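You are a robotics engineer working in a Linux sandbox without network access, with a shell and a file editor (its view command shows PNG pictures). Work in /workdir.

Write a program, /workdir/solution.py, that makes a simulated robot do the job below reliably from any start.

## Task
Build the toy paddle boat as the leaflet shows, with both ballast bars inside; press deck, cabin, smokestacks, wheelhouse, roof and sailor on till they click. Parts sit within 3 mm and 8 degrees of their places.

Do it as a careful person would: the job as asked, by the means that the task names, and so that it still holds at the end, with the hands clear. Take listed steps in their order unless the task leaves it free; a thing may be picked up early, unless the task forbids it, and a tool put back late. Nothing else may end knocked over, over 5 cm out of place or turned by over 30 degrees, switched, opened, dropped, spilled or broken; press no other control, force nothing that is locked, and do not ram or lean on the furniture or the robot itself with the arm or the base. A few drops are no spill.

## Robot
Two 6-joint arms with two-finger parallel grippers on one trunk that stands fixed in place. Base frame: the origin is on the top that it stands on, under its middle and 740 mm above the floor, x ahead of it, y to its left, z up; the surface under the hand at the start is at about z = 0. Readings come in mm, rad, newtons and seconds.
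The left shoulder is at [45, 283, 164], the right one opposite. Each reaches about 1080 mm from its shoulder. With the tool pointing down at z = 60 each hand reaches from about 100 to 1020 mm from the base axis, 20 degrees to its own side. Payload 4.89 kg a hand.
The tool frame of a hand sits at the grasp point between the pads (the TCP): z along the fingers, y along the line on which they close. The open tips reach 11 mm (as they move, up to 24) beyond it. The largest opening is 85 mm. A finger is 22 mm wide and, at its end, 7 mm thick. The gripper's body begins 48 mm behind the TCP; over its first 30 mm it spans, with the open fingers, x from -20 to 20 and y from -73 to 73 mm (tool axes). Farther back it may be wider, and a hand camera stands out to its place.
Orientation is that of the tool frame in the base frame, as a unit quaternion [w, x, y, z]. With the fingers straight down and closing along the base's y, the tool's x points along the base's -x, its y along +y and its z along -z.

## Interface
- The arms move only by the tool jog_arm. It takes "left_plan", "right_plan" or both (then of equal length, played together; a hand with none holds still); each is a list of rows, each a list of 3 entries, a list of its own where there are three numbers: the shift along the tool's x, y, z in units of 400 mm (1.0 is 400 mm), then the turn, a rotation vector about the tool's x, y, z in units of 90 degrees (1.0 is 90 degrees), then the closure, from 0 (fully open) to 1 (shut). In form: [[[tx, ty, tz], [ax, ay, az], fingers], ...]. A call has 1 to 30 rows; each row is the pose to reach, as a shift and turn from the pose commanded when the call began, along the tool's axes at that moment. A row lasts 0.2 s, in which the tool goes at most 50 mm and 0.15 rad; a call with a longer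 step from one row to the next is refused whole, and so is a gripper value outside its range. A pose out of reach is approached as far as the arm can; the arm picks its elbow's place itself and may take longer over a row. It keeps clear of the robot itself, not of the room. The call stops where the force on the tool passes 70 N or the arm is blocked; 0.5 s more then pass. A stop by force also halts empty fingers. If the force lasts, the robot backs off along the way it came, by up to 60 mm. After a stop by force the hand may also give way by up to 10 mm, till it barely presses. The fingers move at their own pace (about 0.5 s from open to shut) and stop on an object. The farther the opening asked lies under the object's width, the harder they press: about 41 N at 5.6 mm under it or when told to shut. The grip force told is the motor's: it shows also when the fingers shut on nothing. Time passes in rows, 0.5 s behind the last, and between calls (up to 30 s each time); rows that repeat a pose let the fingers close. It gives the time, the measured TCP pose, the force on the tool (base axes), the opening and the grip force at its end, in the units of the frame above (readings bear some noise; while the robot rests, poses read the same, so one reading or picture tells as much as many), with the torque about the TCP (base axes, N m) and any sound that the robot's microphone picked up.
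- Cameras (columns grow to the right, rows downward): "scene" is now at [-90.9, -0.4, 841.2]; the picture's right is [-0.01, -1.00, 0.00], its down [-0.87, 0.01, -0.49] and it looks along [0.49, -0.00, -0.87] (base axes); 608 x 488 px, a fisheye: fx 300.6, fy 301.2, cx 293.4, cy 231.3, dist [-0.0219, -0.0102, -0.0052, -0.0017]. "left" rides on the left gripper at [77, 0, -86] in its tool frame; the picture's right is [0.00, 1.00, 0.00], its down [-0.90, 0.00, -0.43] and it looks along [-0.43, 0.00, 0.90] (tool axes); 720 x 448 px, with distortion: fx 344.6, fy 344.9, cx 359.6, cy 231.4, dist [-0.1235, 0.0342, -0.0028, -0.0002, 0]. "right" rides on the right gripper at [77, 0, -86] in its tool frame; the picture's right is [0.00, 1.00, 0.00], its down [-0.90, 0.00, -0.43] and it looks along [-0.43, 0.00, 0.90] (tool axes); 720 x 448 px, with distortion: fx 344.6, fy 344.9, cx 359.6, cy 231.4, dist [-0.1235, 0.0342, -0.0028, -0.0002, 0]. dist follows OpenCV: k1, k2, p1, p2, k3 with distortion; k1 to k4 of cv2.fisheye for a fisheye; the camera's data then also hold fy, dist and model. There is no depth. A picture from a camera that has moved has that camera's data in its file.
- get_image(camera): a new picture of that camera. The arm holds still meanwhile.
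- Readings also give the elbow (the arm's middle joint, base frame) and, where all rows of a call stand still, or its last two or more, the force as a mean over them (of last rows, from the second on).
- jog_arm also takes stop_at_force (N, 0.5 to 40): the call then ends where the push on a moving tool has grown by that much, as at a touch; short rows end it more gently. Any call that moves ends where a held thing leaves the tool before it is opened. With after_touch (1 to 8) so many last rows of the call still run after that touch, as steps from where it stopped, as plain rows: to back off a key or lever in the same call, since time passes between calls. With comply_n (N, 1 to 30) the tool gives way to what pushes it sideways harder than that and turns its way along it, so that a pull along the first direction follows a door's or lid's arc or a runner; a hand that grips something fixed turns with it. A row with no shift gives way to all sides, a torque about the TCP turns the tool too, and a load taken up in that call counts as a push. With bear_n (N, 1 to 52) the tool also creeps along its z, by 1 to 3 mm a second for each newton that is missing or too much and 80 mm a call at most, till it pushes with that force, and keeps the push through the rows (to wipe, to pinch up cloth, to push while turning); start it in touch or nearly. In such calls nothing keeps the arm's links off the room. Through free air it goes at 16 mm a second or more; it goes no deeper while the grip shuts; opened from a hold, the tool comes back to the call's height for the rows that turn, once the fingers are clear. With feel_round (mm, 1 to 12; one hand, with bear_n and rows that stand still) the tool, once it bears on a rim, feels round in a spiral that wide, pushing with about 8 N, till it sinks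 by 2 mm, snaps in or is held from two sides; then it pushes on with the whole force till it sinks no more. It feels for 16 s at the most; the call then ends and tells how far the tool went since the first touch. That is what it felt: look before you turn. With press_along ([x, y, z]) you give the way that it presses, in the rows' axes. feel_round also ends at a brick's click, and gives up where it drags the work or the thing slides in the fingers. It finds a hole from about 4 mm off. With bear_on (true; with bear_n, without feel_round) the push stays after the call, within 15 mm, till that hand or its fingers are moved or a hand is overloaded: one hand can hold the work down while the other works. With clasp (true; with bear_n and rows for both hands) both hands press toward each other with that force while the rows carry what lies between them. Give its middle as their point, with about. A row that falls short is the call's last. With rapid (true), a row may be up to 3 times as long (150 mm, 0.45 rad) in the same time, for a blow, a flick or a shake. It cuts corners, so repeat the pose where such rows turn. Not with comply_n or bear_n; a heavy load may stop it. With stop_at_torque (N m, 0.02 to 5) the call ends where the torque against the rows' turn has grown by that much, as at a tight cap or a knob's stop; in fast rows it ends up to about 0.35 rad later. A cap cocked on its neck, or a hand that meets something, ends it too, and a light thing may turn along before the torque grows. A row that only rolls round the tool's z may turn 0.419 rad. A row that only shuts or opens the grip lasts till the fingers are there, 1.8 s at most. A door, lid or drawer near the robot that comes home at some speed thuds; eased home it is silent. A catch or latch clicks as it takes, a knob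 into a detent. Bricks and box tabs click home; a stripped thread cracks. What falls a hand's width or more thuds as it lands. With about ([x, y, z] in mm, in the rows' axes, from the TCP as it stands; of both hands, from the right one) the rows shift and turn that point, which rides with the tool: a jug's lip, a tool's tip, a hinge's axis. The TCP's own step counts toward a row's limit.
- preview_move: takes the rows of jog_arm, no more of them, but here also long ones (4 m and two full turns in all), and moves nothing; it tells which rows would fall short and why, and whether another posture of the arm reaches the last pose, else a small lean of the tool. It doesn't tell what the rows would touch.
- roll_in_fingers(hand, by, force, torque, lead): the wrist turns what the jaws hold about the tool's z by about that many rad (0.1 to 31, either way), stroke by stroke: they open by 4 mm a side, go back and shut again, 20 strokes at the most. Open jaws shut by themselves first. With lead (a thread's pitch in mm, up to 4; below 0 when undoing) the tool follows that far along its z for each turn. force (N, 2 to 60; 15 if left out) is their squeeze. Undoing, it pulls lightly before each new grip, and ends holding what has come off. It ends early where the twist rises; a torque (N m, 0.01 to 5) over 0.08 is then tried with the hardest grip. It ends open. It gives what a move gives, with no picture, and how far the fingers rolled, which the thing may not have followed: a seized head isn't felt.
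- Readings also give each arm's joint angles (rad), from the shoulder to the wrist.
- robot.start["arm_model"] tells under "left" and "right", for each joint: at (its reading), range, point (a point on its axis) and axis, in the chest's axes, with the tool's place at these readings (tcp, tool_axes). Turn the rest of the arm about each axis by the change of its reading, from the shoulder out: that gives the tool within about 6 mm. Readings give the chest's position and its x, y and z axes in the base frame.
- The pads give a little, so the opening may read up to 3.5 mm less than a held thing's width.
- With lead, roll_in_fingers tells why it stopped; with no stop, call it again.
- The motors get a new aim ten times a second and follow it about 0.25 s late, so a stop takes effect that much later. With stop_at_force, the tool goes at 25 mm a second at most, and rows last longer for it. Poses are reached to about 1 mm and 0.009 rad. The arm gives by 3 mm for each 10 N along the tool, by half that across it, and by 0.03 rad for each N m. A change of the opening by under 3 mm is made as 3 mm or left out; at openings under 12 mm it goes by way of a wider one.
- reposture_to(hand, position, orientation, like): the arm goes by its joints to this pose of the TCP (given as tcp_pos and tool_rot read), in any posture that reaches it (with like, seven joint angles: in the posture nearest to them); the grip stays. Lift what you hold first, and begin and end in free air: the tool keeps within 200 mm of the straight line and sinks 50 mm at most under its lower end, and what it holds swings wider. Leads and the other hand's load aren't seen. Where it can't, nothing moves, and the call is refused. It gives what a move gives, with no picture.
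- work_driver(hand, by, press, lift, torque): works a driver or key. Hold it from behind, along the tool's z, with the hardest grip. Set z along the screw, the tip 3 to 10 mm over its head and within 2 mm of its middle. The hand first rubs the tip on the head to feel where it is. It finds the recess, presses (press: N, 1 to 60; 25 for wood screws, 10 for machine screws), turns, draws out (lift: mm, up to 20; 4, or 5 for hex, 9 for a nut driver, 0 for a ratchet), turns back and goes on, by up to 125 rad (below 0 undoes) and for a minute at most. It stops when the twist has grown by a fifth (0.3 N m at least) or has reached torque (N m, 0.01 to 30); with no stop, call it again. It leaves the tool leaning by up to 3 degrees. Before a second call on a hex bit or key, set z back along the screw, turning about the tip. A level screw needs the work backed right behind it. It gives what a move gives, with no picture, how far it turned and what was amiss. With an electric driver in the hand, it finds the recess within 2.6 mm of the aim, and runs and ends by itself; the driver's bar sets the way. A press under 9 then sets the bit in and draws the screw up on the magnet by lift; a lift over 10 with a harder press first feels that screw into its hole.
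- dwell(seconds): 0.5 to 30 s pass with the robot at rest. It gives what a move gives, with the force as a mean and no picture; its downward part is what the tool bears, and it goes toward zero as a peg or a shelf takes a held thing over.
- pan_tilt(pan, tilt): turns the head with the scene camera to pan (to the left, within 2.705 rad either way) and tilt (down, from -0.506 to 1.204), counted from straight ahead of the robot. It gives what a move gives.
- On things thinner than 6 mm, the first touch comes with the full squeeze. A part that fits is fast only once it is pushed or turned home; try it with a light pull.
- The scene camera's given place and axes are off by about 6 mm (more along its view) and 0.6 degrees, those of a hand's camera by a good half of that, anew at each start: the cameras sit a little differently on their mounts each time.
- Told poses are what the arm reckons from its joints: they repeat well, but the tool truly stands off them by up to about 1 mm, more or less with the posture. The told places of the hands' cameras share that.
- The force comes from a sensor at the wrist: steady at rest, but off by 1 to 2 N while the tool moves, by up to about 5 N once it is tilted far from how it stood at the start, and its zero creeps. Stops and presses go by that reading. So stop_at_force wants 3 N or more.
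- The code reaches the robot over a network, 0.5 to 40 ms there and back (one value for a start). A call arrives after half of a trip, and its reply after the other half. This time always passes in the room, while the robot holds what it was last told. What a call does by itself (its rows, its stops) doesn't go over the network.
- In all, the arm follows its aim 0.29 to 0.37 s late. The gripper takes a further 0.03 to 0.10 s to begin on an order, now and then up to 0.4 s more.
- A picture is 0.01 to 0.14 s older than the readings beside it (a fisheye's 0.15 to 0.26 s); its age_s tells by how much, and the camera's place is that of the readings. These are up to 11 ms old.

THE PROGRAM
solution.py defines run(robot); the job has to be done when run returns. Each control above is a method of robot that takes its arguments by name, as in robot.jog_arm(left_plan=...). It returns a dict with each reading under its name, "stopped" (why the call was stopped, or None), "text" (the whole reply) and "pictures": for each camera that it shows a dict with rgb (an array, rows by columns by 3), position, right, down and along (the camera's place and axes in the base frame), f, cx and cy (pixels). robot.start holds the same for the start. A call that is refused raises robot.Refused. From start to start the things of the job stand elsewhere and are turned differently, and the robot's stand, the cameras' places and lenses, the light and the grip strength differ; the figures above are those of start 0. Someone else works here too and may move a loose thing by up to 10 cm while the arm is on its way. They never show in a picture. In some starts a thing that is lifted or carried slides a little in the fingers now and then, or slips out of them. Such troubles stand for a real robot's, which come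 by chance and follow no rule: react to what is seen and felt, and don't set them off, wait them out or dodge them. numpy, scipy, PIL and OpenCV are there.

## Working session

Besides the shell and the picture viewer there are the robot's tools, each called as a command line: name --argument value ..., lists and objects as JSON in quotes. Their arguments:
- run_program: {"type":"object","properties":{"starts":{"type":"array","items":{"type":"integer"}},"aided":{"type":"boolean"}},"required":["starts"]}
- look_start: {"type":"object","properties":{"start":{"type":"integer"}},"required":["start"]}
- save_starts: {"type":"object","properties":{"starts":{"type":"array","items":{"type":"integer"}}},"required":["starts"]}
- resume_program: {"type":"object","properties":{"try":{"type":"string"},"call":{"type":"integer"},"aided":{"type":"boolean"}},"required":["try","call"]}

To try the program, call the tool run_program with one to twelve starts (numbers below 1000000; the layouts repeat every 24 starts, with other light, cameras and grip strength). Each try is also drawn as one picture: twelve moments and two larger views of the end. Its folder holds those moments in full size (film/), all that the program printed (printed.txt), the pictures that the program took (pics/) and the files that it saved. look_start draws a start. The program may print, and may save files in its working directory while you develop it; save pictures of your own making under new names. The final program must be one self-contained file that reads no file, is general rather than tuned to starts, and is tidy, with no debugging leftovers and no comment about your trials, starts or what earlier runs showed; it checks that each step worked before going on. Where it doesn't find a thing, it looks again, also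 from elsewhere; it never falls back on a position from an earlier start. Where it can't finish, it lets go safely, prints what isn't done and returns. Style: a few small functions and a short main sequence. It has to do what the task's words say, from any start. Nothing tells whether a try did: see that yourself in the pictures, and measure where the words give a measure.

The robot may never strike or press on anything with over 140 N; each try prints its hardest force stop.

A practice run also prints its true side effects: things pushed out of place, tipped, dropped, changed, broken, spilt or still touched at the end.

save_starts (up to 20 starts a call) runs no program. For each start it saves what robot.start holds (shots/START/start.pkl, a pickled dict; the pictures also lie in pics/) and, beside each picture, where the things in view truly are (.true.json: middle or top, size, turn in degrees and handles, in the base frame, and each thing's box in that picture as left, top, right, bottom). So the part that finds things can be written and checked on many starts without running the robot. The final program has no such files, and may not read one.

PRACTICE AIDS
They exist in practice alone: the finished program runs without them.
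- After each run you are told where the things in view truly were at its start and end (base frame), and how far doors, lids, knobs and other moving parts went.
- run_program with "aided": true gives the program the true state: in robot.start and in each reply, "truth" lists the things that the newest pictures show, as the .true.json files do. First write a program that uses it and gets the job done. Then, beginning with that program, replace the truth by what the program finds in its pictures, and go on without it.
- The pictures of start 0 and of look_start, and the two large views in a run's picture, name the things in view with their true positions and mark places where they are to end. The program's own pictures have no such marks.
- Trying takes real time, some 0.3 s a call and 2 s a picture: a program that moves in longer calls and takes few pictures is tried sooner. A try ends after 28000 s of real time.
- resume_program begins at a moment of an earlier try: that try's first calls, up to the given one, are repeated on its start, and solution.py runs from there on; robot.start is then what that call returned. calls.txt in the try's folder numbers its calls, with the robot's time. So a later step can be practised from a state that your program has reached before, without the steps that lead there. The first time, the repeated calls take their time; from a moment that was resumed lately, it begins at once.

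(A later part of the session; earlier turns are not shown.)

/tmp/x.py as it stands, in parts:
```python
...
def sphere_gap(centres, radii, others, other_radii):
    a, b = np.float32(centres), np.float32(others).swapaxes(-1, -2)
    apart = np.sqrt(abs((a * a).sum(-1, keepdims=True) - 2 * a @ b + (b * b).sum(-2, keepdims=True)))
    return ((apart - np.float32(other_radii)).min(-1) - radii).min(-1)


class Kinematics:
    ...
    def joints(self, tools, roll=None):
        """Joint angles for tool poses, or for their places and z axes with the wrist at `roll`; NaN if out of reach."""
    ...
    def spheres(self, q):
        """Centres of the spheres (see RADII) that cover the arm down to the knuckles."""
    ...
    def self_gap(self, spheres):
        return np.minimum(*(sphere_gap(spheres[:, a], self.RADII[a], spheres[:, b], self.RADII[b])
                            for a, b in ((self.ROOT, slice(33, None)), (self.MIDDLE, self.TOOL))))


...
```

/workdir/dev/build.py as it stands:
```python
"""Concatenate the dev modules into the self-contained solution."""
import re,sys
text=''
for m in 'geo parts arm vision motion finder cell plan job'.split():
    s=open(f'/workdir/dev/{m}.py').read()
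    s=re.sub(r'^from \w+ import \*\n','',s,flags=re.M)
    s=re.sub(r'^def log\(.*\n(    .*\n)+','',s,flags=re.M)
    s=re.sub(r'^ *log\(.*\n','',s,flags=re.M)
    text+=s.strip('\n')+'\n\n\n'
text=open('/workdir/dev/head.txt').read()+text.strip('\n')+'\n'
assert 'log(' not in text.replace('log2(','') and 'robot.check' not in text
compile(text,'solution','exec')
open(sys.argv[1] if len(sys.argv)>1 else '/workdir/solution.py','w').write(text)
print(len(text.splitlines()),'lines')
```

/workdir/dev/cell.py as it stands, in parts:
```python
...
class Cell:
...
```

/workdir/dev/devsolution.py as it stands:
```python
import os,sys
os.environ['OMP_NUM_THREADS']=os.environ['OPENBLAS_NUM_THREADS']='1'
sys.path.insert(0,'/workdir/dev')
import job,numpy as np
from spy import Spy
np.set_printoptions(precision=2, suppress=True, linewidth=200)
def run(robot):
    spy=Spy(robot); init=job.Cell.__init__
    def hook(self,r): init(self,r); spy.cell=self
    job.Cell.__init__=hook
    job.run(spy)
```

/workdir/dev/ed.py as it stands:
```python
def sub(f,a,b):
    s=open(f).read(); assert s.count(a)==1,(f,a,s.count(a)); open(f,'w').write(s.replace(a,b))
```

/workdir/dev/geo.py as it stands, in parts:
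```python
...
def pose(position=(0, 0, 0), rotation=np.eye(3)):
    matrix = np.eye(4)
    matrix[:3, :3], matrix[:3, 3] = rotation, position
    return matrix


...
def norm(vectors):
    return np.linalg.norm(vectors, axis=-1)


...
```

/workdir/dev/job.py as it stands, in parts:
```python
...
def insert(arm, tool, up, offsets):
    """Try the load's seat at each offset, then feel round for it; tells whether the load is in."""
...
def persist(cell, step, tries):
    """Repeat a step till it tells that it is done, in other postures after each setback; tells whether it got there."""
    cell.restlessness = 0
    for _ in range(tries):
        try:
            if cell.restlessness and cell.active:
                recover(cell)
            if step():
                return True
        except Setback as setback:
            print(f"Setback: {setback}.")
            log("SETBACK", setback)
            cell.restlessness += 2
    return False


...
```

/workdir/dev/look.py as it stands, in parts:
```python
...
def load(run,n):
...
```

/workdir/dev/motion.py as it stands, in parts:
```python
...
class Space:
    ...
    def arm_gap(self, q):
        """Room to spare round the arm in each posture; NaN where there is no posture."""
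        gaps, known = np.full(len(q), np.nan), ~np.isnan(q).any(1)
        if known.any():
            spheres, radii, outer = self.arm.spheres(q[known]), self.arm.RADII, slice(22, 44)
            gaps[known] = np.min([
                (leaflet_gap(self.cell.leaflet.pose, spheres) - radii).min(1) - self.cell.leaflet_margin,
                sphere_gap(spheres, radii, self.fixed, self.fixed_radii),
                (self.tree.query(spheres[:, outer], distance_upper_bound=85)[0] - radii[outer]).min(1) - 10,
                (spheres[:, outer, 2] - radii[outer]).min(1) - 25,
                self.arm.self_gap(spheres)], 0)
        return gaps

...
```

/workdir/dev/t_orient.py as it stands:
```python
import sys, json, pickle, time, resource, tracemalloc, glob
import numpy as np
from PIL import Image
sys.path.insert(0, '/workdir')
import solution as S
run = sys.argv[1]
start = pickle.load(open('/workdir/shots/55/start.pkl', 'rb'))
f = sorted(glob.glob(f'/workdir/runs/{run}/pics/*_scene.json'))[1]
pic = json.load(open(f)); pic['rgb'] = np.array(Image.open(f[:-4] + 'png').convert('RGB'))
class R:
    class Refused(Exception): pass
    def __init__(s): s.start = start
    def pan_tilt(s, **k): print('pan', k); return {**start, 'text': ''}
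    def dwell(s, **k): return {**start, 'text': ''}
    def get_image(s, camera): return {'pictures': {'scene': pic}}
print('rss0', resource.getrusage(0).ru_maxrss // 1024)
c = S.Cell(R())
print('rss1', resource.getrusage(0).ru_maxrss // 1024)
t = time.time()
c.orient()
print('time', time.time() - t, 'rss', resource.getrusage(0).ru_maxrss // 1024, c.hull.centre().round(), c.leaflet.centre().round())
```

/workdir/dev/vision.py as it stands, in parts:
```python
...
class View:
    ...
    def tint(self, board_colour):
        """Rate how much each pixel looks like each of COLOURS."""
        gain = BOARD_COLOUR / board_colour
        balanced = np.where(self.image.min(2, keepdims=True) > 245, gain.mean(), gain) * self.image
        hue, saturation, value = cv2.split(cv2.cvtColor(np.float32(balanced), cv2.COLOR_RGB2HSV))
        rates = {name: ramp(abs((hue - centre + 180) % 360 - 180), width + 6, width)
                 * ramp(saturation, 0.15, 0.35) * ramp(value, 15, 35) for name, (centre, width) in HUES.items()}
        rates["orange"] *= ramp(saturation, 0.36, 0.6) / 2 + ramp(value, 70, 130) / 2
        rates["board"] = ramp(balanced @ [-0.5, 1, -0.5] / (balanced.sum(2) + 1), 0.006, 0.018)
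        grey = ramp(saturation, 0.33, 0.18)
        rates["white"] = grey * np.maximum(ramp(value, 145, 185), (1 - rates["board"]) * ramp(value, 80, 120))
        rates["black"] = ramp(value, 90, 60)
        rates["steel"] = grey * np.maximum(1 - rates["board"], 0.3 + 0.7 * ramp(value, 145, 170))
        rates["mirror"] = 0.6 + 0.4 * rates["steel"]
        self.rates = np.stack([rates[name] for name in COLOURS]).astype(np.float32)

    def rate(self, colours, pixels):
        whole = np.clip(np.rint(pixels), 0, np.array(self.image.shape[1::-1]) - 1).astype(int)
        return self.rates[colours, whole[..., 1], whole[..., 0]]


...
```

run_program --starts '[55,70,71,60]' --aided true

```text
start 55: the program ran to its end; ended at 1168 s after 540 calls; force stops 0; side effects: none; picture: runs/028_start55/film.png
truly, at the start (base frame, mm): steel ballast bar middle [339.0, -63.0, 16.0], turned 61.0 degrees; steel ballast bar middle [406.0, -64.0, 16.0], turned -38.0 degrees; paddle wheel middle [198.0, -241.0, 28.0], turned 45.0 degrees; toy life ring middle [283.0, -132.0, 14.0], turned 178.0 degrees; boat mast middle [438.0, -35.0, 42.0], turned 45.0 degrees; boat deck middle [132.0, -102.0, 22.0], turned 45.0 degrees; boat cabin middle [607.0, 80.0, 27.0], turned -21.0 degrees; boat smokestack middle [521.0, 40.0, 17.0], turned 37.0 degrees; boat smokestack middle [577.0, 158.0, 17.0], turned 120.0 degrees; boat wheelhouse middle [564.0, -1.0, 22.0], turned -74.0 degrees; wheelhouse roof middle [643.0, 277.0, 5.0], turned 58.0 degrees; toy sailor middle [480.0, -52.0, 18.0], turned 91.0 degrees; paddle boat hull middle [333.0, 36.0, 25.0], turned 45.0 degrees; paddle boat work board middle [346.0, -7.0, 13.0], turned 45.0 degrees; paddle boat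 leaflet middle [213.0, 253.0, 133.0], turned 50.0 degrees
truly, at the end (base frame, mm): paddle wheel middle [264.0, -34.0, 33.0], turned 45.0 degrees; boat mast middle [392.0, 95.0, 78.0], turned 64.0 degrees; boat deck middle [350.0, 53.0, 49.0], turned 45.0 degrees; boat cabin middle [331.0, 34.0, 63.0], turned 45.0 degrees; boat smokestack middle [307.0, 26.0, 93.0], turned 78.0 degrees; boat smokestack middle [323.0, 10.0, 93.0], turned -41.0 degrees; boat wheelhouse middle [344.0, 47.0, 89.0], turned -135.0 degrees; wheelhouse roof middle [344.0, 47.0, 103.0], turned 45.0 degrees; toy sailor middle [295.0, -2.0, 64.0], turned -165.0 degrees

start 70: the program ran to its end; ended at 1350 s after 596 calls; force stops 0; side effects: none; picture: runs/028_start70/film.png
truly, at the start (base frame, mm): steel ballast bar middle [381.0, -18.0, 16.0], turned 162.0 degrees; steel ballast bar middle [400.0, -78.0, 16.0], turned -151.0 degrees; paddle wheel middle [523.0, -156.0, 28.0], turned 135.0 degrees; toy life ring middle [340.0, 46.0, 14.0], turned 87.0 degrees; boat mast middle [318.0, 85.0, 42.0], turned 135.0 degrees; boat deck middle [385.0, -222.0, 22.0], turned 135.0 degrees; boat cabin middle [21.0, 158.0, 27.0], turned -34.0 degrees; boat smokestack middle [278.0, 228.0, 12.0], turned 92.0 degrees; boat smokestack middle [85.0, 103.0, 17.0], turned 38.0 degrees; boat wheelhouse middle [358.0, 136.0, 22.0], turned 86.0 degrees; wheelhouse roof middle [139.0, 215.0, 14.0], turned -124.0 degrees; toy sailor middle [264.0, 65.0, 18.0], turned 100.0 degrees; paddle boat hull middle [246.0, -20.0, 25.0], turned 135.0 degrees; paddle boat work board middle [290.0, -7.0, 13.0], turned 135.0 degrees; paddle boat leaflet middle [160.0, -244.0,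 133.0], turned 134.0 degrees
truly, at the end (base frame, mm): paddle wheel middle [320.0, -95.0, 33.0], turned 135.0 degrees; toy life ring middle [213.0, 12.0, 50.0], turned 100.0 degrees; boat mast middle [191.0, 34.0, 78.0], turned 125.0 degrees; boat deck middle [234.0, -8.0, 49.0], turned 135.0 degrees; boat cabin middle [253.0, -27.0, 63.0], turned 135.0 degrees; boat smokestack middle [260.0, -50.0, 93.0], turned -53.0 degrees; boat smokestack middle [276.0, -34.0, 93.0], turned 43.0 degrees; boat wheelhouse middle [239.0, -13.0, 89.0], turned 45.0 degrees; wheelhouse roof middle [239.0, -13.0, 103.0], turned -135.0 degrees; toy sailor middle [289.0, -63.0, 64.0], turned -56.0 degrees
Setback: the fingers met something on their way to the smokestack.
Setback: the fingers met something on their way to the smokestack.
Setback: the fingers met something on their way to the smokestack.
Setback: the fingers met something on their way to the smokestack.
Setback: the fingers met something on their way to the smokestack.
Setback: the fingers met something on their way to the smokestack.
Setback: the fingers did not get the life ring.

start 71: the program ran to its end; ended at 1286 s after 568 calls; force stops 0; side effects: none; picture: runs/028_start71/film.png
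truly, at the start (base frame, mm): steel ballast bar middle [613.0, -301.0, 16.0], turned 14.0 degrees; steel ballast bar middle [637.0, -219.0, 16.0], turned -132.0 degrees; paddle wheel middle [660.0, -380.0, 28.0], turned 90.0 degrees; toy life ring middle [642.0, -75.0, 14.0], turned -137.0 degrees; boat mast middle [685.0, -65.0, 42.0], turned 90.0 degrees; boat deck middle [515.0, -329.0, 22.0], turned 90.0 degrees; boat cabin middle [475.0, 225.0, 25.0], turned -11.0 degrees; boat smokestack middle [727.0, 93.0, 17.0], turned 169.0 degrees; boat smokestack middle [613.0, 247.0, 8.0], turned -167.0 degrees; boat wheelhouse middle [669.0, 63.0, 25.0], turned -112.0 degrees; wheelhouse roof middle [734.0, 173.0, 14.0], turned -89.0 degrees; toy sailor middle [707.0, 15.0, 18.0], turned -66.0 degrees; paddle boat hull middle [560.0, -89.0, 25.0], turned 90.0 degrees; paddle boat work board middle [600.0, -110.0, 13.0], turned 90.0 degrees; paddle boat leaflet middle [296.0, -50.0, 133.0], turned 91.0 degrees
truly, at the end (base frame, mm): paddle wheel middle [560.0, -189.0, 33.0], turned 90.0 degrees; toy life ring middle [561.0, -36.0, 50.0], turned -77.0 degrees; boat mast middle [561.0, -6.0, 78.0], turned 99.0 degrees; boat deck middle [561.0, -66.0, 49.0], turned 90.0 degrees; boat cabin middle [561.0, -93.0, 63.0], turned 90.0 degrees; boat smokestack middle [549.0, -115.0, 93.0], turned -71.0 degrees; boat smokestack middle [572.0, -115.0, 93.0], turned -31.0 degrees; boat wheelhouse middle [561.0, -74.0, 89.0], turned -180.0 degrees; wheelhouse roof middle [561.0, -74.0, 103.0], turned 180.0 degrees; toy sailor middle [561.0, -144.0, 64.0], turned -101.0 degrees

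start 60: the program ran to its end; ended at 1195 s after 540 calls; force stops 0; side effects: none; picture: runs/028_start60/film.png
truly, at the start (base frame, mm): steel ballast bar middle [223.0, -175.0, 16.0], turned -173.0 degrees; steel ballast bar middle [163.0, -120.0, 16.0], turned 93.0 degrees; paddle wheel middle [127.0, -241.0, 28.0], turned 45.0 degrees; toy life ring middle [324.0, -61.0, 14.0], turned 63.0 degrees; boat mast middle [368.0, -35.0, 42.0], turned 45.0 degrees; boat deck middle [61.0, -102.0, 22.0], turned 45.0 degrees; boat cabin middle [500.0, 161.0, 27.0], turned -90.0 degrees; boat smokestack middle [337.0, 24.0, 17.0], turned 129.0 degrees; boat smokestack middle [333.0, 288.0, 8.0], turned 11.0 degrees; boat wheelhouse middle [444.0, 113.0, 25.0], turned 138.0 degrees; wheelhouse roof middle [584.0, 234.0, 5.0], turned 118.0 degrees; toy sailor middle [462.0, -41.0, 8.0], turned -61.0 degrees; paddle boat hull middle [263.0, 36.0, 25.0], turned 45.0 degrees; paddle boat leaflet middle [151.0, 244.0, 133.0], turned 52.0 degrees; paddle boat work board middle [276.0, -7.0, 13.0], turned 45.0 degrees
truly, at the end (base frame, mm): paddle wheel middle [193.0, -33.0, 33.0], turned 45.0 degrees; boat mast middle [321.0, 96.0, 78.0], turned 49.0 degrees; boat deck middle [279.0, 54.0, 49.0], turned 45.0 degrees; boat cabin middle [260.0, 35.0, 63.0], turned 45.0 degrees; boat smokestack middle [253.0, 11.0, 93.0], turned -67.0 degrees; boat smokestack middle [237.0, 27.0, 93.0], turned 62.0 degrees; boat wheelhouse middle [274.0, 48.0, 89.0], turned 135.0 degrees; wheelhouse roof middle [274.0, 48.0, 103.0], turned 45.0 degrees; toy sailor middle [225.0, -2.0, 64.0], turned 171.0 degrees
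```

```bash
cd /workdir; for s in 55 70 71 60; do grep -o '^    #[0-9]* \[[0-9]*s,[0-9]*M' runs/028_start$s/log.txt | awk -F'[ ,]+' '{m=$4; if (m!=p) printf "%s:%s ", $2, m; p=m} END {print ""}' | tr ' ' '\n' | awk -F: '{m=$2+0; if (m>p*1.15) {printf "%s ", $0; p=m}} END {print ""}'; done; dev/lg 28:70 | grep -n -B3 -A3 "SETBACK" | cut -c1-220 | head -90
```

```text
#1:103M #8:191M #14:233M #24:274M 
#1:102M #8:191M #15:231M #26:272M 
#1:102M #8:191M #15:231M #25:272M 
#1:102M #8:191M #15:231M #25:271M 
146-#292 plan smokestack 42.8 42.8 11
147-#296 P64 hover smokestack [0.88 0.97 0.91] [-0.51 0.47 0.12] ERR [-1.4 -0.4 0.6]
148- #298 [644s,283M] jog_arm l17 {'stop_at_force': 4} t=649 [260.9 221.4 60.7] F=[-0.4 -0.2 1.7] w=26.2 g=0.1 left hand out of reach, approached as far as the arm can: row 11 (row 11: the arm would meet 
149:#298 SETBACK the fingers met something on their way to the smokestack
150-#305 P65 P66 seated 0 0.78
151-#305 examine smokestack 0.78 ERR [-0.8 -0.7 0.4] seat None
152-#305 plan smokestack 45.5 45.5 11
153-#309 P67 hover smokestack [0.84 0.97 0.91] [-0.76 0.05 0.09] ERR [-1.6 -0.6 0.5]
154- #311 [683s,283M] jog_arm l17 {'stop_at_force': 4} t=687 [261. 222.6 65.3] F=[-0.4 -0.4 1.5] w=27.0 g=0.0 left hand out of reach, approached as far as the arm can: row 9 (row 9: the arm would meet the
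155:#311 SETBACK the fingers met something on their way to the smokestack
156-#317 P68 P69 seated 0 0.79
157-#317 examine smokestack 0.79 ERR [-1.5 -0.9 0.4] seat None
158-#317 plan smokestack 45.4 45.4 11
159-#320 P70 hover smokestack [0.85 0.97 0.91] [-0.69 0.27 0.16] ERR [-2.2 -0.6 0.5]
160- #322 [720s,283M] jog_arm l17 {'stop_at_force': 4} t=722 [257.1 220.6 59.3] F=[-0.2 -0.2 1.5] w=26.2 g=0.0 left hand out of reach, approached as far as the arm can: row 11 (row 11: the arm would meet 
161:#322 SETBACK the fingers met something on their way to the smokestack
162-#329 P71 P72 seated 0 0.82
163-#329 examine smokestack 0.82 ERR [-1. -0.6 0.2] seat None
164-#329 plan smokestack 45.7 45.7 11
165-#333 P73 hover smokestack [0.86 0.97 0.91] [-0.68 -0.3 0.13] ERR [-1.7 -0.9 0.3]
166- #335 [762s,283M] jog_arm l17 {'stop_at_force': 4} t=761 [261.5 222.5 61.1] F=[-0.2 -1.1 0.9] w=27.0 g=0.2 left hand out of reach, approached as far as the arm can: row 10 (row 10: the arm would meet 
167:#335 SETBACK the fingers met something on their way to the smokestack
168-#341 P74 P75 seated 0 0.78
169-#341 examine smokestack 0.78 ERR [-1.2 -0.5 0.1] seat None
170-#341 plan smokestack 48.2 48.2 11
171-#344 P76 hover smokestack [0.84 0.97 0.91] [-0.38 0.02 0.19] ERR [-1.6 -0.5 0.3]
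172- #346 [798s,283M] jog_arm l17 {'stop_at_force': 4} t=794 [256.8 220.7 59.5] F=[-0.2 -1.1 1.2] w=27.0 g=0.1 left hand out of reach, approached as far as the arm can: row 11 (row 11: the arm would meet 
173:#346 SETBACK the fingers met something on their way to the smokestack
174-#353 P77 P78 seated 0 0.78
175-#353 examine smokestack 0.78 ERR [-1.3 -0.9 0.6] seat None
176-#353 plan smokestack 49.4 49.4 11
177-#356 P79 hover smokestack [0.87 0.96 0.91] [-0.73 0.17 0.11] ERR [-2.1 -0.7 0.7]
178- #358 [834s,283M] jog_arm l17 {'stop_at_force': 4} t=829 [261.3 222.1 62.1] F=[-0.6 -0.6 1.8] w=27.0 g=0.1 left hand out of reach, approached as far as the arm can: row 10 (row 10: the arm would meet 
179:#358 SETBACK the fingers met something on their way to the smokestack
180-#365 P80 P81 seated 0 0.82
181-#365 examine smokestack 0.82 ERR [-1.1 -0.6 0.4] seat None
182-#365 plan smokestack 50.6 50.6 11
--
231-#476 plan life ring 22.3 22.3 11
232-#479 P103 hover life ring [0.74 0.87 0.91] [ 0.54 -0.42 0.09] ERR [-0.3 -0.7 -0.4]
233-#482 closed [ 0.54 0.46 -0.65] 20.5
234:#483 SETBACK the fingers did not get the life ring
235-#490 P104 P105  boat [ 0.25 0.07 -0. 0.1 -0.11 -0.14] [0.79 0.97 0.26] ERR [-1.1 -0. 0.3] yaw 0.3
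236-#490 seated 0 0.78
237-#490 examine life ring 0.78 ERR [-1.4 -0.1 -0.5] seat None
```

```bash
cd /workdir && grep -E "^    #(29[3-9]|36[6-9]|37[0-2]) " runs/028_start70/log.txt | cut -c1-420; for s in 55 70 71 60; do tail -1 runs/028_start$s/log.txt | cut -c1-40; done; grep -l "would meet" runs/*/log.txt | head -30; grep -h -o "the arm would meet[^)]*" runs/*/log.txt | sort | uniq -c
```

```text
    #293 [634s,283M] picture 63 left
    #294 [640s,283M] jog_arm l30  t=644 [264.1 221.8  89.8] F=[-0.4 -0.6  1.5] w=26.2 g=0.0 
    #295 [641s,283M] jog_arm l2  t=645 [261.4 221.5  86.6] F=[-0.3 -0.8  1. ] w=26.2 g=0.0 
    #296 [642s,283M] dwell r0 {'seconds': 0.5} t=646 [ 125.5 -232.8  571.9] F=[0.3 0.3 0.3] w=85.1 g=0.1 
    #297 [642s,283M] picture 64 left
    #298 [644s,283M] jog_arm l17 {'stop_at_force': 4} t=649 [260.9 221.4  60.7] F=[-0.4 -0.2  1.7] w=26.2 g=0.1 left hand out of reach, approached as far as the arm can: row 11 (row 11: the arm would meet the robot's body; short by 6.0 mm and 0.0 rad)
    #299 [645s,283M] jog_arm l3  t=650 [261.1 221.5  82.5] F=[-0.8 -0.1  0.5] w=26.2 g=0.1 
    #366 [845s,283M] picture 81 left
    #367 [868s,283M] jog_arm l29  t=861 [263.9 223.1  87.9] F=[-0.4 -0.2  1.8] w=26.2 g=0.1 
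    #368 [869s,283M] dwell r0 {'seconds': 0.5} t=862 [ 125.5 -232.8  571.9] F=[0.1 0.3 0.3] w=85.1 g=0.1 
    #369 [870s,283M] picture 82 left
    #370 [873s,283M] jog_arm l17 {'stop_at_force': 4} t=866 [263.5 223.7  38. ] F=[-1.  -0.9  0.6] w=26.2 g=0.0 
    #371 [873s,283M] jog_arm l1  t=867 [263.5 223.7  38. ] F=[-0.9 -0.9  0.9] w=16.0 g=30.1 
    #372 [875s,283M] jog_arm l4 {'stop_at_force': 12} t=869 [263.3 223.9  48.7] F=[-0.3 -0.1  0.3] w=16.0 g=29.6 
    #540 [1166s,285M] jog_arm r20  t=116
    #596 [1345s,283M] jog_arm l5  t=1350
    #568 [1219s,272M] jog_arm r11  t=128
    #540 [1225s,283M] jog_arm r20  t=119
runs/028_start70/log.txt
      1 the arm would meet the robot's body; short by 3.0 mm and 0.0 rad
      2 the arm would meet the robot's body; short by 4.0 mm and 0.0 rad
      2 the arm would meet the robot's body; short by 5.0 mm and 0.0 rad
      1 the arm would meet the robot's body; short by 6.0 mm and 0.0 rad
```

```bash
cd /workdir && cat > /tmp/g.py <<'EOF'
import sys,pickle,numpy as np
sys.path.insert(0,'/workdir/dev')
import job
from job import *
np.set_printoptions(precision=2,suppress=True,linewidth=200)
start=pickle.load(open('/workdir/shots/70/start.pkl','rb'))
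class R: pass
r=R(); r.start=start
c=Cell(r); arm=c.arms[0]
for n,z in ((64,60.7),(67,65.3),(70,59.3),(73,61.1),(82,38)):
    p=pickle.load(open(f'/workdir/runs/028_start70/v_{n:03d}.pkl','rb'))
    c.reading=p['read']; T=arm.pose()
    T2=T.copy(); T2[2,3]=z
    q=arm.joints(T2); sp=arm.spheres(q)
    d=np.linalg.norm(sp[0][:,None]-sp[0][None],axis=2)-arm.RADII[:,None]-arm.RADII[None]
    A=d[:18,33:]; B=d[18:33,38:]
    print(n,q[0],'z',T[:3,2],'x',T[:3,0],'self',arm.self_gap(sp),np.unravel_index(A.argmin(),A.shape),A.min().round(1),B.min().round(1),'pole',sphere_gap(sp,arm.RADII,POLE,POLE_RADII))
    i,j=np.unravel_index(A.argmin(),A.shape); print('    ',sp[0][i],sp[0][33+j])
EOF
python /tmp/g.py; grep -n "leaflet_margin" dev/*.py | grep -v "^dev/t_"
```

```text
64 [ 0.69 -0.15  2.79  2.92  2.04  1.01] z [ 0.48  0.19 -0.86] x [-0.79 -0.32 -0.51] self [20.53] (np.int64(8), np.int64(5)) 20.5 45.6 pole [129.56]
     [-32.62 317.81 205.93] [ 56.94 249.15 234.95]
67 [ 0.7  -0.17  2.78  2.89  2.05  1.01] z [ 0.48  0.2  -0.85] x [-0.8  -0.31 -0.52] self [23.34] (np.int64(8), np.int64(5)) 23.3 45.6 pole [129.52]
     [-34.17 319.16 205.78] [ 56.13 248.75 239.4 ]
70 [ 0.69 -0.16  2.79  2.9   2.02  1.02] z [ 0.46  0.18 -0.87] x [-0.8  -0.33 -0.5 ] self [20.17] (np.int64(8), np.int64(5)) 20.2 45.6 pole [127.35]
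     [-33.16 318.26 205.83] [ 55.67 250.15 236.91]
73 [ 0.68 -0.16  2.79  2.92  2.03  0.99] z [ 0.48  0.19 -0.86] x [-0.8  -0.31 -0.51] self [19.76] (np.int64(8), np.int64(5)) 19.8 45.6 pole [131.45]
     [-31.89 317.13 205.89] [ 57.6  249.92 235.43]
82 [ 0.47 -0.2   2.77  2.75  1.78  0.83] z [ 0.26  0.1  -0.96] x [-0.89 -0.36 -0.28] self [28.54] (np.int64(8), np.int64(5)) 28.5 45.6 pole [144.23]
     [ -9.78 300.93 205.52] [ 96.52 251.85 247.96]
dev/cell.py:12:        self.parts, self.leaflet_margin, self.adrift = kit(), 40, False
dev/cell.py:21:        self.leaflet_margin += 15 * ("leant on" in self.reading["text"])
dev/cell.py:189:        arm.calibrated, self.leaflet_margin = True, 18
dev/motion.py:186:                (leaflet_gap(self.cell.leaflet.pose, spheres) - radii).min(1) - self.cell.leaflet_margin,
```

```bash
cd /workdir && python - <<'EOF'
import sys; sys.path.insert(0,'dev')
from ed import sub
sub('dev/cell.py', "self.parts, self.leaflet_margin, self.adrift = kit(), 40, False", "self.parts, self.leaflet_margin, self.body_margin, self.adrift = kit(), 40, 0, False")
sub('dev/cell.py', """        self.leaflet_margin += 15 * ("leant on" in self.reading["text"])\n""", """        self.leaflet_margin += 15 * ("leant on" in self.reading["text"])\n        self.body_margin += 13 * ("would meet" in self.reading["text"])\n""")
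sub('dev/motion.py', "self.arm.self_gap(spheres)], 0)", "self.arm.self_gap(spheres) - self.cell.body_margin], 0)")
sub('dev/job.py', "    cell.restlessness = 0\n", "    cell.restlessness = cell.body_margin = 0\n")
EOF
awk 'NF>4' runs/026_start71/calls.txt | head; cat runs/026_start71/printed.txt; ls runs/026_start71/pics | grep png | tr '\n' ' ' | cut -c1-900; awk '$2>150 && $2<330' runs/026_start71/calls.txt | awk '{printf "%s:%s:%s ", $1,$2,substr($4,1,1)}'
```

```text
Setback: the ballast bar did not come up.
Setback: the cabin slipped out of the fingers.
000_left.png 000_right.png 000_scene.png 009_scene.png 013_right.png 018_right.png 022_right.png 027_right.png 031_right.png 038_left.png 043_left.png 047_left.png 052_left.png 055_left.png 059_left.png 062_left.png 066_left.png 070_left.png 075_left.png 082_right.png 092_right.png 096_right.png 099_right.png 107_right.png 112_right.png 121_right.png 125_right.png 129_right.png 132_right.png 136_right.png 143_right.png 148_right.png 156_right.png 159_right.png 162_right.png 166_right.png 169_right.png 178_right.png 181_right.png 189_right.png 192_right.png 195_right.png 200_right.png 203_right.png 212_right.png 216_right.png 224_right.png 227_right.png 238_right.png 241_right.png 244_right.png 254_right.png 259_right.png 263_right.png 266_right.png 271_right.png 274_right.png 277_right.png 284_right.png 288_right.png 296_right.png 299_right.png 311_right.png 315_right.png 321_left.png 33
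59:157.1:j 60:161.8:j 61:167.3:j 62:168.3:d 63:168.3:g 64:172.8:j 65:173.9:j 66:175.3:j 67:176.4:j 68:178.0:j 69:178.9:j 70:180.9:j 71:181.9:d 72:181.9:g 73:188.6:j 74:189.6:d 75:189.6:g 76:195.2:j 77:196.3:d 78:196.3:g 79:200.6:j 80:201.7:j 81:203.1:j 82:204.2:j 83:206.3:j 84:207.3:d 85:207.4:g 86:208.8:j 87:213.7:j 88:214.8:d 89:214.8:g 90:216.2:j 91:219.3:j 92:220.4:j 93:222.5:j 94:223.4:j 95:225.8:j 96:226.8:d 97:226.8:g 98:233.8:j 99:235.3:j 100:236.3:d 101:236.4:g 102:239.9:j 103:240.9:d 104:240.9:g 105:247.3:j 106:248.3:d 107:248.4:g 108:256.8:j 109:257.8:d 110:257.8:g 111:262.2:j 112:263.3:j 113:264.4:j 114:265.6:j 115:268.7:j 116:269.7:d 117:269.7:g 118:271.2:j 119:276.1:j 120:277.1:d 121:277.2:g 122:278.8:j 123:281.8:j 124:283.1:j 125:285.2:j 126:287.2:j 127:288.3:d 128:288.3:g 129:295.1:j 130:296.1:d 131:296.1:g 132:300.5:j 133:301.6:d 134:301.6:g 135:308.3:j 136:309.4:d 137:309.4:g 138:316.6:j 139:317.7:d 140:317.7:g 141:322.1:j 142:323.9:j 143:325.4:j 144:326.6:j 145:328.9:j 146:329.8:j 
```

View /workdir/runs/026_start71/film.png

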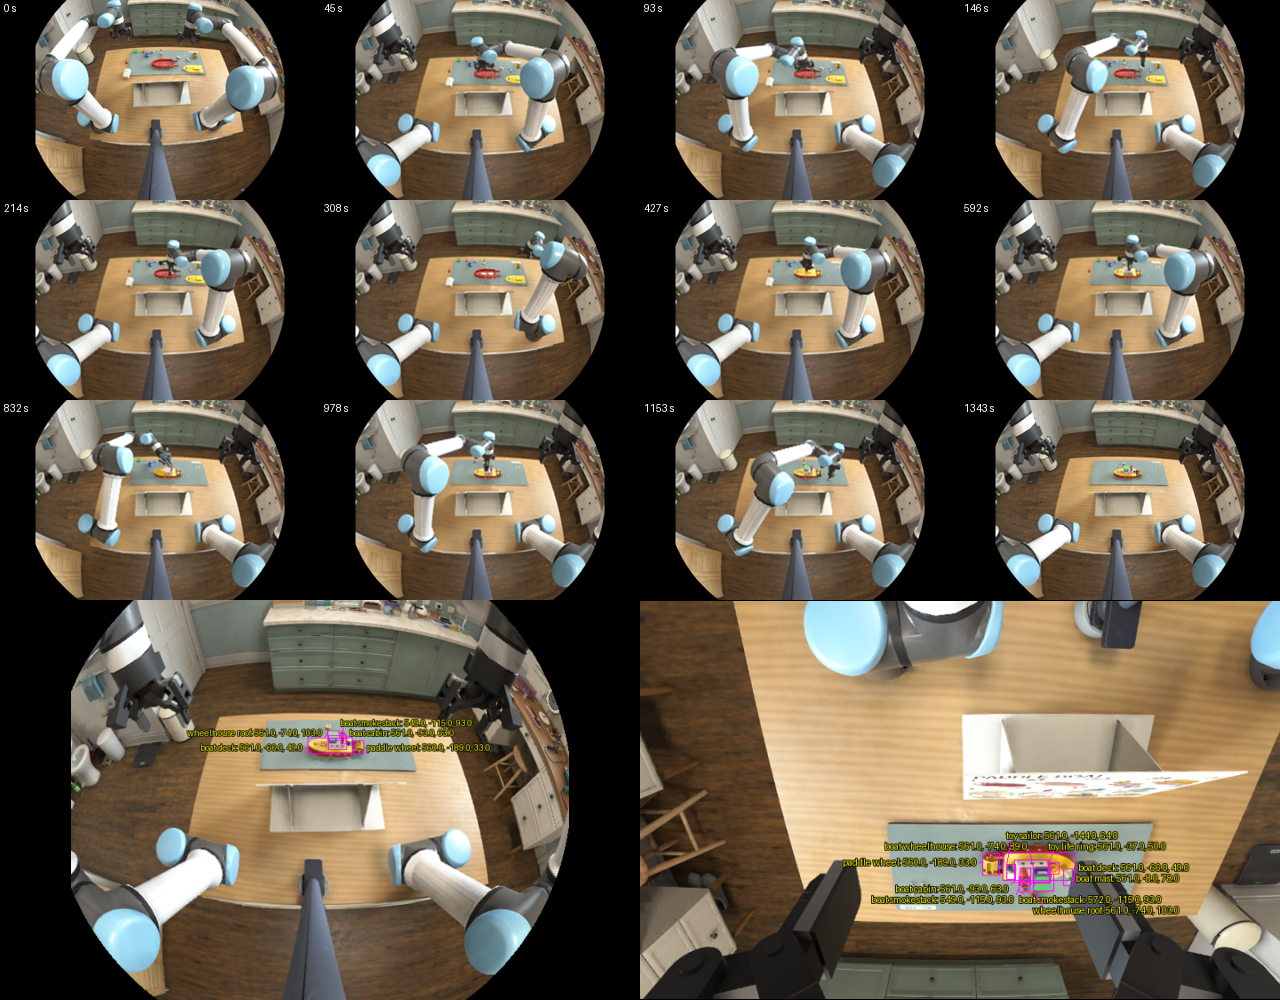

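```bash
cd /workdir && cat > solution.py <<'EOF'
def run(robot):
    s = robot.start
    print([l for l in s["text"].split("\n") if not l.startswith(("left_", "chest", "head"))], s["stopped"])
EOF
python - <<'EOF'
from PIL import Image
import glob
fs=['/workdir/runs/026_start71/pics/%s.png'%n for n in ('066_left','070_left','075_left','082_right')]
im=Image.new('RGB',(1440,896))
for k,f in enumerate(fs): im.paste(Image.open(f),(720*(k%2),448*(k//2)))
im.save('/workdir/v/a.png')
EOF
awk '$1>=40 && $1<=75' runs/026_start71/calls.txt | awk '{printf "%s:%s:%s ", $1,$2,substr($4,1,1)}'
```

```text
40:105.5:g 41:107.6:d 42:107.7:g 43:113.4:j 44:114.5:d 45:114.5:g 46:117.5:j 47:118.5:d 48:118.5:g 49:122.3:j 50:123.3:d 51:123.3:g 52:137.8:j 53:138.8:d 54:138.8:g 55:145.8:j 56:147.4:j 57:148.4:d 58:148.4:g 59:157.1:j 60:161.8:j 61:167.3:j 62:168.3:d 63:168.3:g 64:172.8:j 65:173.9:j 66:175.3:j 67:176.4:j 68:178.0:j 69:178.9:j 70:180.9:j 71:181.9:d 72:181.9:g 73:188.6:j 74:189.6:d 75:189.6:g 
```

resume_program --try "026_start71" --call 66

```text
start 71: the program ran to its end; ended at 175 s after 0 calls; force stops 1, the hardest at 70 N; side effects: none; picture: runs/029_start71/film.png
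truly, at the start (base frame, mm): steel ballast bar middle [613.0, -301.0, 16.0], turned 14.0 degrees; steel ballast bar middle [637.0, -219.0, 16.0], turned -132.0 degrees; paddle wheel middle [660.0, -380.0, 28.0], turned 90.0 degrees; toy life ring middle [642.0, -75.0, 14.0], turned -137.0 degrees; boat mast middle [685.0, -65.0, 42.0], turned 90.0 degrees; boat deck middle [515.0, -329.0, 22.0], turned 90.0 degrees; boat cabin middle [475.0, 225.0, 25.0], turned -11.0 degrees; boat smokestack middle [727.0, 93.0, 17.0], turned 169.0 degrees; boat smokestack middle [613.0, 247.0, 8.0], turned -167.0 degrees; boat wheelhouse middle [669.0, 63.0, 25.0], turned -112.0 degrees; wheelhouse roof middle [734.0, 173.0, 14.0], turned -89.0 degrees; toy sailor middle [707.0, 15.0, 18.0], turned -66.0 degrees; paddle boat hull middle [560.0, -89.0, 25.0], turned 90.0 degrees; paddle boat work board middle [600.0, -110.0, 13.0], turned 90.0 degrees; paddle boat leaflet middle [296.0, -50.0, 133.0], turned 91.0 degrees
truly, at the end (base frame, mm): steel ballast bar middle [613.0, -301.0, 16.0], turned 15.0 degrees; steel ballast bar middle [637.0, -219.0, 16.0], turned -131.0 degrees; paddle wheel middle [660.0, -380.0, 28.0], turned 90.0 degrees; toy life ring middle [642.0, -75.0, 14.0], turned -137.0 degrees; boat mast middle [685.0, -65.0, 42.0], turned 90.0 degrees; boat deck middle [515.0, -329.0, 22.0], turned 90.0 degrees; boat cabin middle [475.0, 225.0, 25.0], turned -11.0 degrees; boat smokestack middle [726.0, 92.0, 17.0], turned -109.0 degrees; boat smokestack middle [613.0, 247.0, 8.0], turned -167.0 degrees; boat wheelhouse middle [669.0, 63.0, 25.0], turned -112.0 degrees; wheelhouse roof middle [734.0, 173.0, 14.0], turned -89.0 degrees; toy sailor middle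 [706.0, 14.0, 18.0], turned -150.0 degrees; paddle boat work board middle [600.0, -110.0, 13.0], turned 90.0 degrees; paddle boat hull middle [560.0, -89.0, 25.0], turned 90.0 degrees; paddle boat leaflet middle [296.0, -50.0, 133.0], turned 91.0 degrees
['t: 175.3', 'right_tcp_pos: [636.6, -219.2, 44.4]', 'right_tool_rot: [0.002, -0.407, 0.913, 0.001]', 'right_force: [0.3, -0.1, -0.5]', 'right_moment: [0.01, 0.04, 0.0]', 'right_grip_width: 14.8', 'right_grasp_force: 0.1', 'right_joint angles: [0.112, 0.482, 0.0, 1.798, 2.283, 1.567, -0.728]', 'right_elbow: [255.0, -390.9, 540.9]', "right joints allow a turn about the tool's z of: [3.665, -2.269]", 'stops so far: 1, the hardest at 70 N', 'stopped in row 2 (right hand): the force on the tool passed its limit at 70 N (the readings are from after the stop); the commanded pose is now the measured one'] stopped in row 2 (right hand): the force on the tool passed its limit at 70 N (the readings are from after the stop); the commanded pose is now the measured one
```

View /workdir/v/a.png

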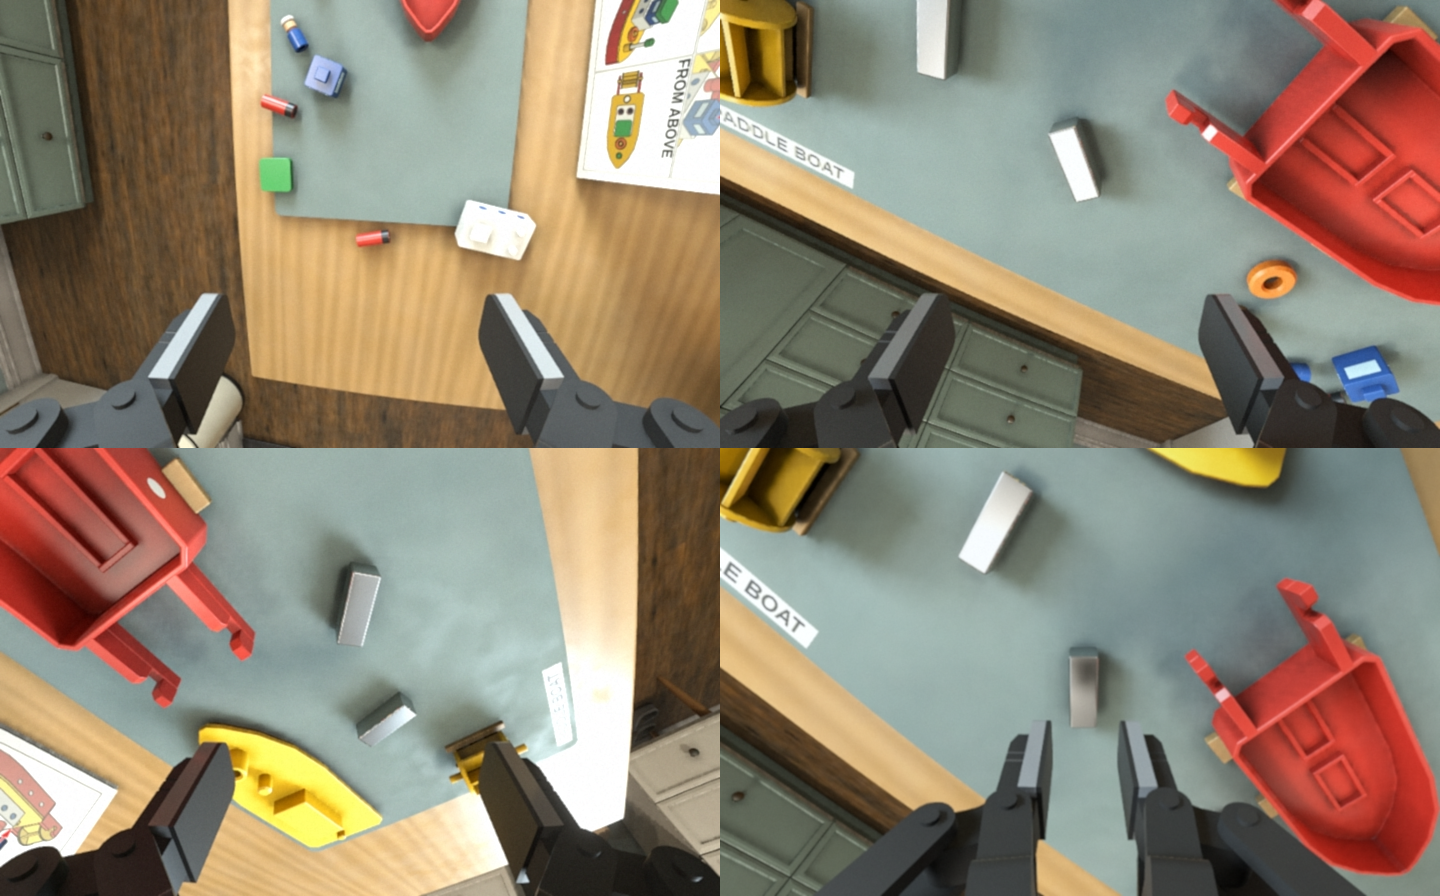

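resume_program --try "026_start71" --call 65

```text
start 71: the program ran to its end; ended at 174 s after 0 calls; force stops 0; side effects: pb ballast2 is still touched; picture: runs/030_start71/film.png
truly, at the start (base frame, mm): steel ballast bar middle [613.0, -301.0, 16.0], turned 14.0 degrees; steel ballast bar middle [637.0, -219.0, 16.0], turned -132.0 degrees; paddle wheel middle [660.0, -380.0, 28.0], turned 90.0 degrees; toy life ring middle [642.0, -75.0, 14.0], turned -137.0 degrees; boat mast middle [685.0, -65.0, 42.0], turned 90.0 degrees; boat deck middle [515.0, -329.0, 22.0], turned 90.0 degrees; boat cabin middle [475.0, 225.0, 25.0], turned -11.0 degrees; boat smokestack middle [727.0, 93.0, 17.0], turned 169.0 degrees; boat smokestack middle [613.0, 247.0, 8.0], turned -167.0 degrees; boat wheelhouse middle [669.0, 63.0, 25.0], turned -112.0 degrees; wheelhouse roof middle [734.0, 173.0, 14.0], turned -89.0 degrees; toy sailor middle [707.0, 15.0, 18.0], turned -66.0 degrees; paddle boat hull middle [560.0, -89.0, 25.0], turned 90.0 degrees; paddle boat work board middle [600.0, -110.0, 13.0], turned 90.0 degrees; paddle boat leaflet middle [296.0, -50.0, 133.0], turned 91.0 degrees
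truly, at the end (base frame, mm): steel ballast bar middle [613.0, -301.0, 16.0], turned 15.0 degrees; steel ballast bar middle [637.0, -219.0, 16.0], turned -132.0 degrees; paddle wheel middle [660.0, -380.0, 28.0], turned 90.0 degrees; toy life ring middle [642.0, -75.0, 14.0], turned -137.0 degrees; boat mast middle [685.0, -65.0, 42.0], turned 90.0 degrees; boat deck middle [515.0, -329.0, 22.0], turned 90.0 degrees; boat cabin middle [475.0, 225.0, 25.0], turned -11.0 degrees; boat smokestack middle [726.0, 92.0, 17.0], turned -109.0 degrees; boat smokestack middle [613.0, 247.0, 8.0], turned -167.0 degrees; boat wheelhouse middle [669.0, 63.0, 25.0], turned -112.0 degrees; wheelhouse roof middle [734.0, 173.0, 14.0], turned -89.0 degrees; toy sailor middle [706.0, 14.0, 18.0], turned -150.0 degrees; paddle boat work board middle [600.0, -110.0, 13.0], turned 90.0 degrees; paddle boat hull middle [560.0, -89.0, 25.0], turned 90.0 degrees; paddle boat leaflet middle [296.0, -50.0, 133.0], turned 91.0 degrees
['t: 173.9', 'right_tcp_pos: [636.5, -219.2, 39.0]', 'right_tool_rot: [0.002, -0.407, 0.913, 0.001]', 'right_force: [-0.1, 0.0, -0.3]', 'right_mean force: [0.1, 0.03, -0.25]', 'right_moment: [0.02, 0.06, 0.01]', 'right_grip_width: 14.0', 'right_grasp_force: 25.6', 'right_joint angles: [0.112, 0.489, 0.0, 1.801, 2.293, 1.567, -0.728]', 'right_elbow: [258.0, -391.0, 539.0]', "right joints allow a turn about the tool's z of: [3.665, -2.269]"] None
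```

resume_program --try "026_start71" --call 64

```text
start 71: the program ran to its end; ended at 173 s after 0 calls; force stops 0; side effects: none; picture: runs/031_start71/film.png
truly, at the start (base frame, mm): steel ballast bar middle [613.0, -301.0, 16.0], turned 14.0 degrees; steel ballast bar middle [637.0, -219.0, 16.0], turned -132.0 degrees; paddle wheel middle [660.0, -380.0, 28.0], turned 90.0 degrees; toy life ring middle [642.0, -75.0, 14.0], turned -137.0 degrees; boat mast middle [685.0, -65.0, 42.0], turned 90.0 degrees; boat deck middle [515.0, -329.0, 22.0], turned 90.0 degrees; boat cabin middle [475.0, 225.0, 25.0], turned -11.0 degrees; boat smokestack middle [727.0, 93.0, 17.0], turned 169.0 degrees; boat smokestack middle [613.0, 247.0, 8.0], turned -167.0 degrees; boat wheelhouse middle [669.0, 63.0, 25.0], turned -112.0 degrees; wheelhouse roof middle [734.0, 173.0, 14.0], turned -89.0 degrees; toy sailor middle [707.0, 15.0, 18.0], turned -66.0 degrees; paddle boat hull middle [560.0, -89.0, 25.0], turned 90.0 degrees; paddle boat work board middle [600.0, -110.0, 13.0], turned 90.0 degrees; paddle boat leaflet middle [296.0, -50.0, 133.0], turned 91.0 degrees
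truly, at the end (base frame, mm): steel ballast bar middle [613.0, -301.0, 16.0], turned 14.0 degrees; steel ballast bar middle [637.0, -219.0, 16.0], turned -132.0 degrees; paddle wheel middle [660.0, -380.0, 28.0], turned 90.0 degrees; toy life ring middle [642.0, -75.0, 14.0], turned -137.0 degrees; boat mast middle [685.0, -65.0, 42.0], turned 90.0 degrees; boat deck middle [515.0, -329.0, 22.0], turned 90.0 degrees; boat cabin middle [475.0, 225.0, 25.0], turned -11.0 degrees; boat smokestack middle [727.0, 93.0, 17.0], turned 169.0 degrees; boat smokestack middle [613.0, 247.0, 8.0], turned -167.0 degrees; boat wheelhouse middle [669.0, 63.0, 25.0], turned -112.0 degrees; wheelhouse roof middle [734.0, 173.0, 14.0], turned -89.0 degrees; toy sailor middle [707.0, 15.0, 18.0], turned -66.0 degrees; paddle boat work board middle [600.0, -110.0, 13.0], turned 90.0 degrees; paddle boat hull middle [560.0, -89.0, 25.0], turned 90.0 degrees; paddle boat leaflet middle [296.0, -50.0, 133.0], turned 91.0 degrees
['t: 172.8', 'right_tcp_pos: [636.6, -219.1, 39.1]', 'right_tool_rot: [0.002, -0.408, 0.913, 0.001]', 'right_force: [0.2, 0.0, -0.5]', 'right_moment: [-0.01, 0.05, 0.0]', 'right_grip_width: 25.2', 'right_grasp_force: 0.0', 'right_joint angles: [0.112, 0.489, 0.0, 1.801, 2.293, 1.567, -0.728]', 'right_elbow: [258.0, -391.2, 538.9]', "right joints allow a turn about the tool's z of: [3.665, -2.269]"] None
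```

```bash
cd /workdir && grep -E "^    #(6[0-9]|7[0-2]) " runs/028_start71/log.txt | cut -c1-200; dev/lg 28:71 | sed -n 1,60p | grep -E "bar" | cut -c1-200 | head
```

```text
    #60 [136s,272M] dwell r0 {'seconds': 0.5} t=158 [ 184.6 -266.8  572.2] F=[ 0.4 -0.2 -0.5] w=85.1 g=0.2 
    #61 [137s,272M] picture 17 left
    #62 [141s,272M] jog_arm l30  t=166 [ 560.9 -276.7   97.2] F=[-0.3 -1.4  1.9] w=85.1 g=0.0 
    #63 [144s,272M] jog_arm l23  t=171 [ 566.7 -268.1   99.7] F=[-0.4 -1.1  1.9] w=85.1 g=0.0 
    #64 [144s,272M] dwell r0 {'seconds': 0.5} t=172 [ 184.6 -266.7  572.2] F=[ 0.2 -0.3 -0.7] w=85.1 g=0.1 
    #65 [145s,272M] picture 18 left
    #66 [151s,272M] jog_arm l30  t=180 [348.2  34.1 365.3] F=[ 0.1 -0.2  0.8] w=85.1 g=0.0 
    #67 [154s,272M] jog_arm l23  t=186 [184.6 267.8 572.3] F=[0.1 0.2 0.1] w=85.1 g=0.0 
    #68 [158s,272M] jog_arm r30  t=192 [ 610.8 -301.3   86.2] F=[ 0.1  0.1 -0.5] w=25.2 g=0.1 
    #69 [158s,272M] jog_arm r1  t=193 [ 612.3 -301.3   88.7] F=[ 0.  -0.1 -0.6] w=25.2 g=0.0 
    #70 [159s,272M] dwell r0 {'seconds': 0.5} t=194 [ 612.3 -301.3   88.8] F=[ 0.   0.  -0.6] w=25.2 g=0.1 
    #71 [159s,272M] picture 19 right
    #72 [162s,272M] jog_arm r17 {'stop_at_force': 4} t=199 [ 613.2 -301.8   38.2] F=[ 0.2  0.3 -0.5] w=25.2 g=0.0 
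#49 survey ballast bar 0.97 ERR [ 0.1 -0.7 -2.3]
#49 survey ballast bar 0.83 ERR [-335.8 379.9 -9. ]
#57 examine ballast bar 0.89 ERR [-0.9 -0.3 -0. ] seat None
#64 examine ballast bar 0.93 ERR [-0.3 -0.6 -0. ] seat None
#64 plan ballast bar 20.7 20.7 11
#70 P19 hover ballast bar [0.96 0.99 1. ] [ 0.08 -0.18 -0.11] ERR [-0.2 -0.8 -0.1]
#77 P20 grip ballast bar [0.47 0.2 0.13 0.05 0.08] [0.12 0.03 0.08] ERR [ 0.6 -0.4 0.1]
#81 P21 grip ballast bar [0.67 0.32 0.24 0.21 0.1 ] [-0.11 -0.03 -0.08] ERR [ 0.6 -1.2 -0.4]
```

```bash
cd /workdir && python - <<'EOF'
import sys; sys.path.insert(0,'dev')
from ed import sub
sub('dev/vision.py', "for name in COLOURS]).astype(np.float32)", "for name in COLOURS]).astype(np.float16)")
sub('dev/vision.py', "        return self.rates[colours, whole[..., 1], whole[..., 0]]", "        return self.rates[colours, whole[..., 1], whole[..., 0]].astype(np.float32)")
EOF
grep -n "\.rates" dev/{vision,finder,cell,job,motion,plan}.py; python dev/build.py && python dev/t_orient.py 026_start70; cp solution.py v/solution_032.py; cp dev/devsolution.py solution.py; df -h /workdir | tail -1
```

```text
dev/vision.py:72:        self.rates = np.stack([rates[name] for name in COLOURS]).astype(np.float16)
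dev/vision.py:76:        return self.rates[colours, whole[..., 1], whole[..., 0]].astype(np.float32)
dev/finder.py:37:    view.rates = view.rates.copy()
dev/finder.py:38:    view.rates[colour] *= 1 - cv2.dilate(claimed, np.ones((5, 5)))
1741 lines
rss0 100
rss1 101
pan {'pan': 0, 'tilt': 1.05}
time 4.435389757156372 rss 178 [251. -23.  25.] [ 163. -248.  131.]
/dev/vda        252G   12G   70G  15% /
```

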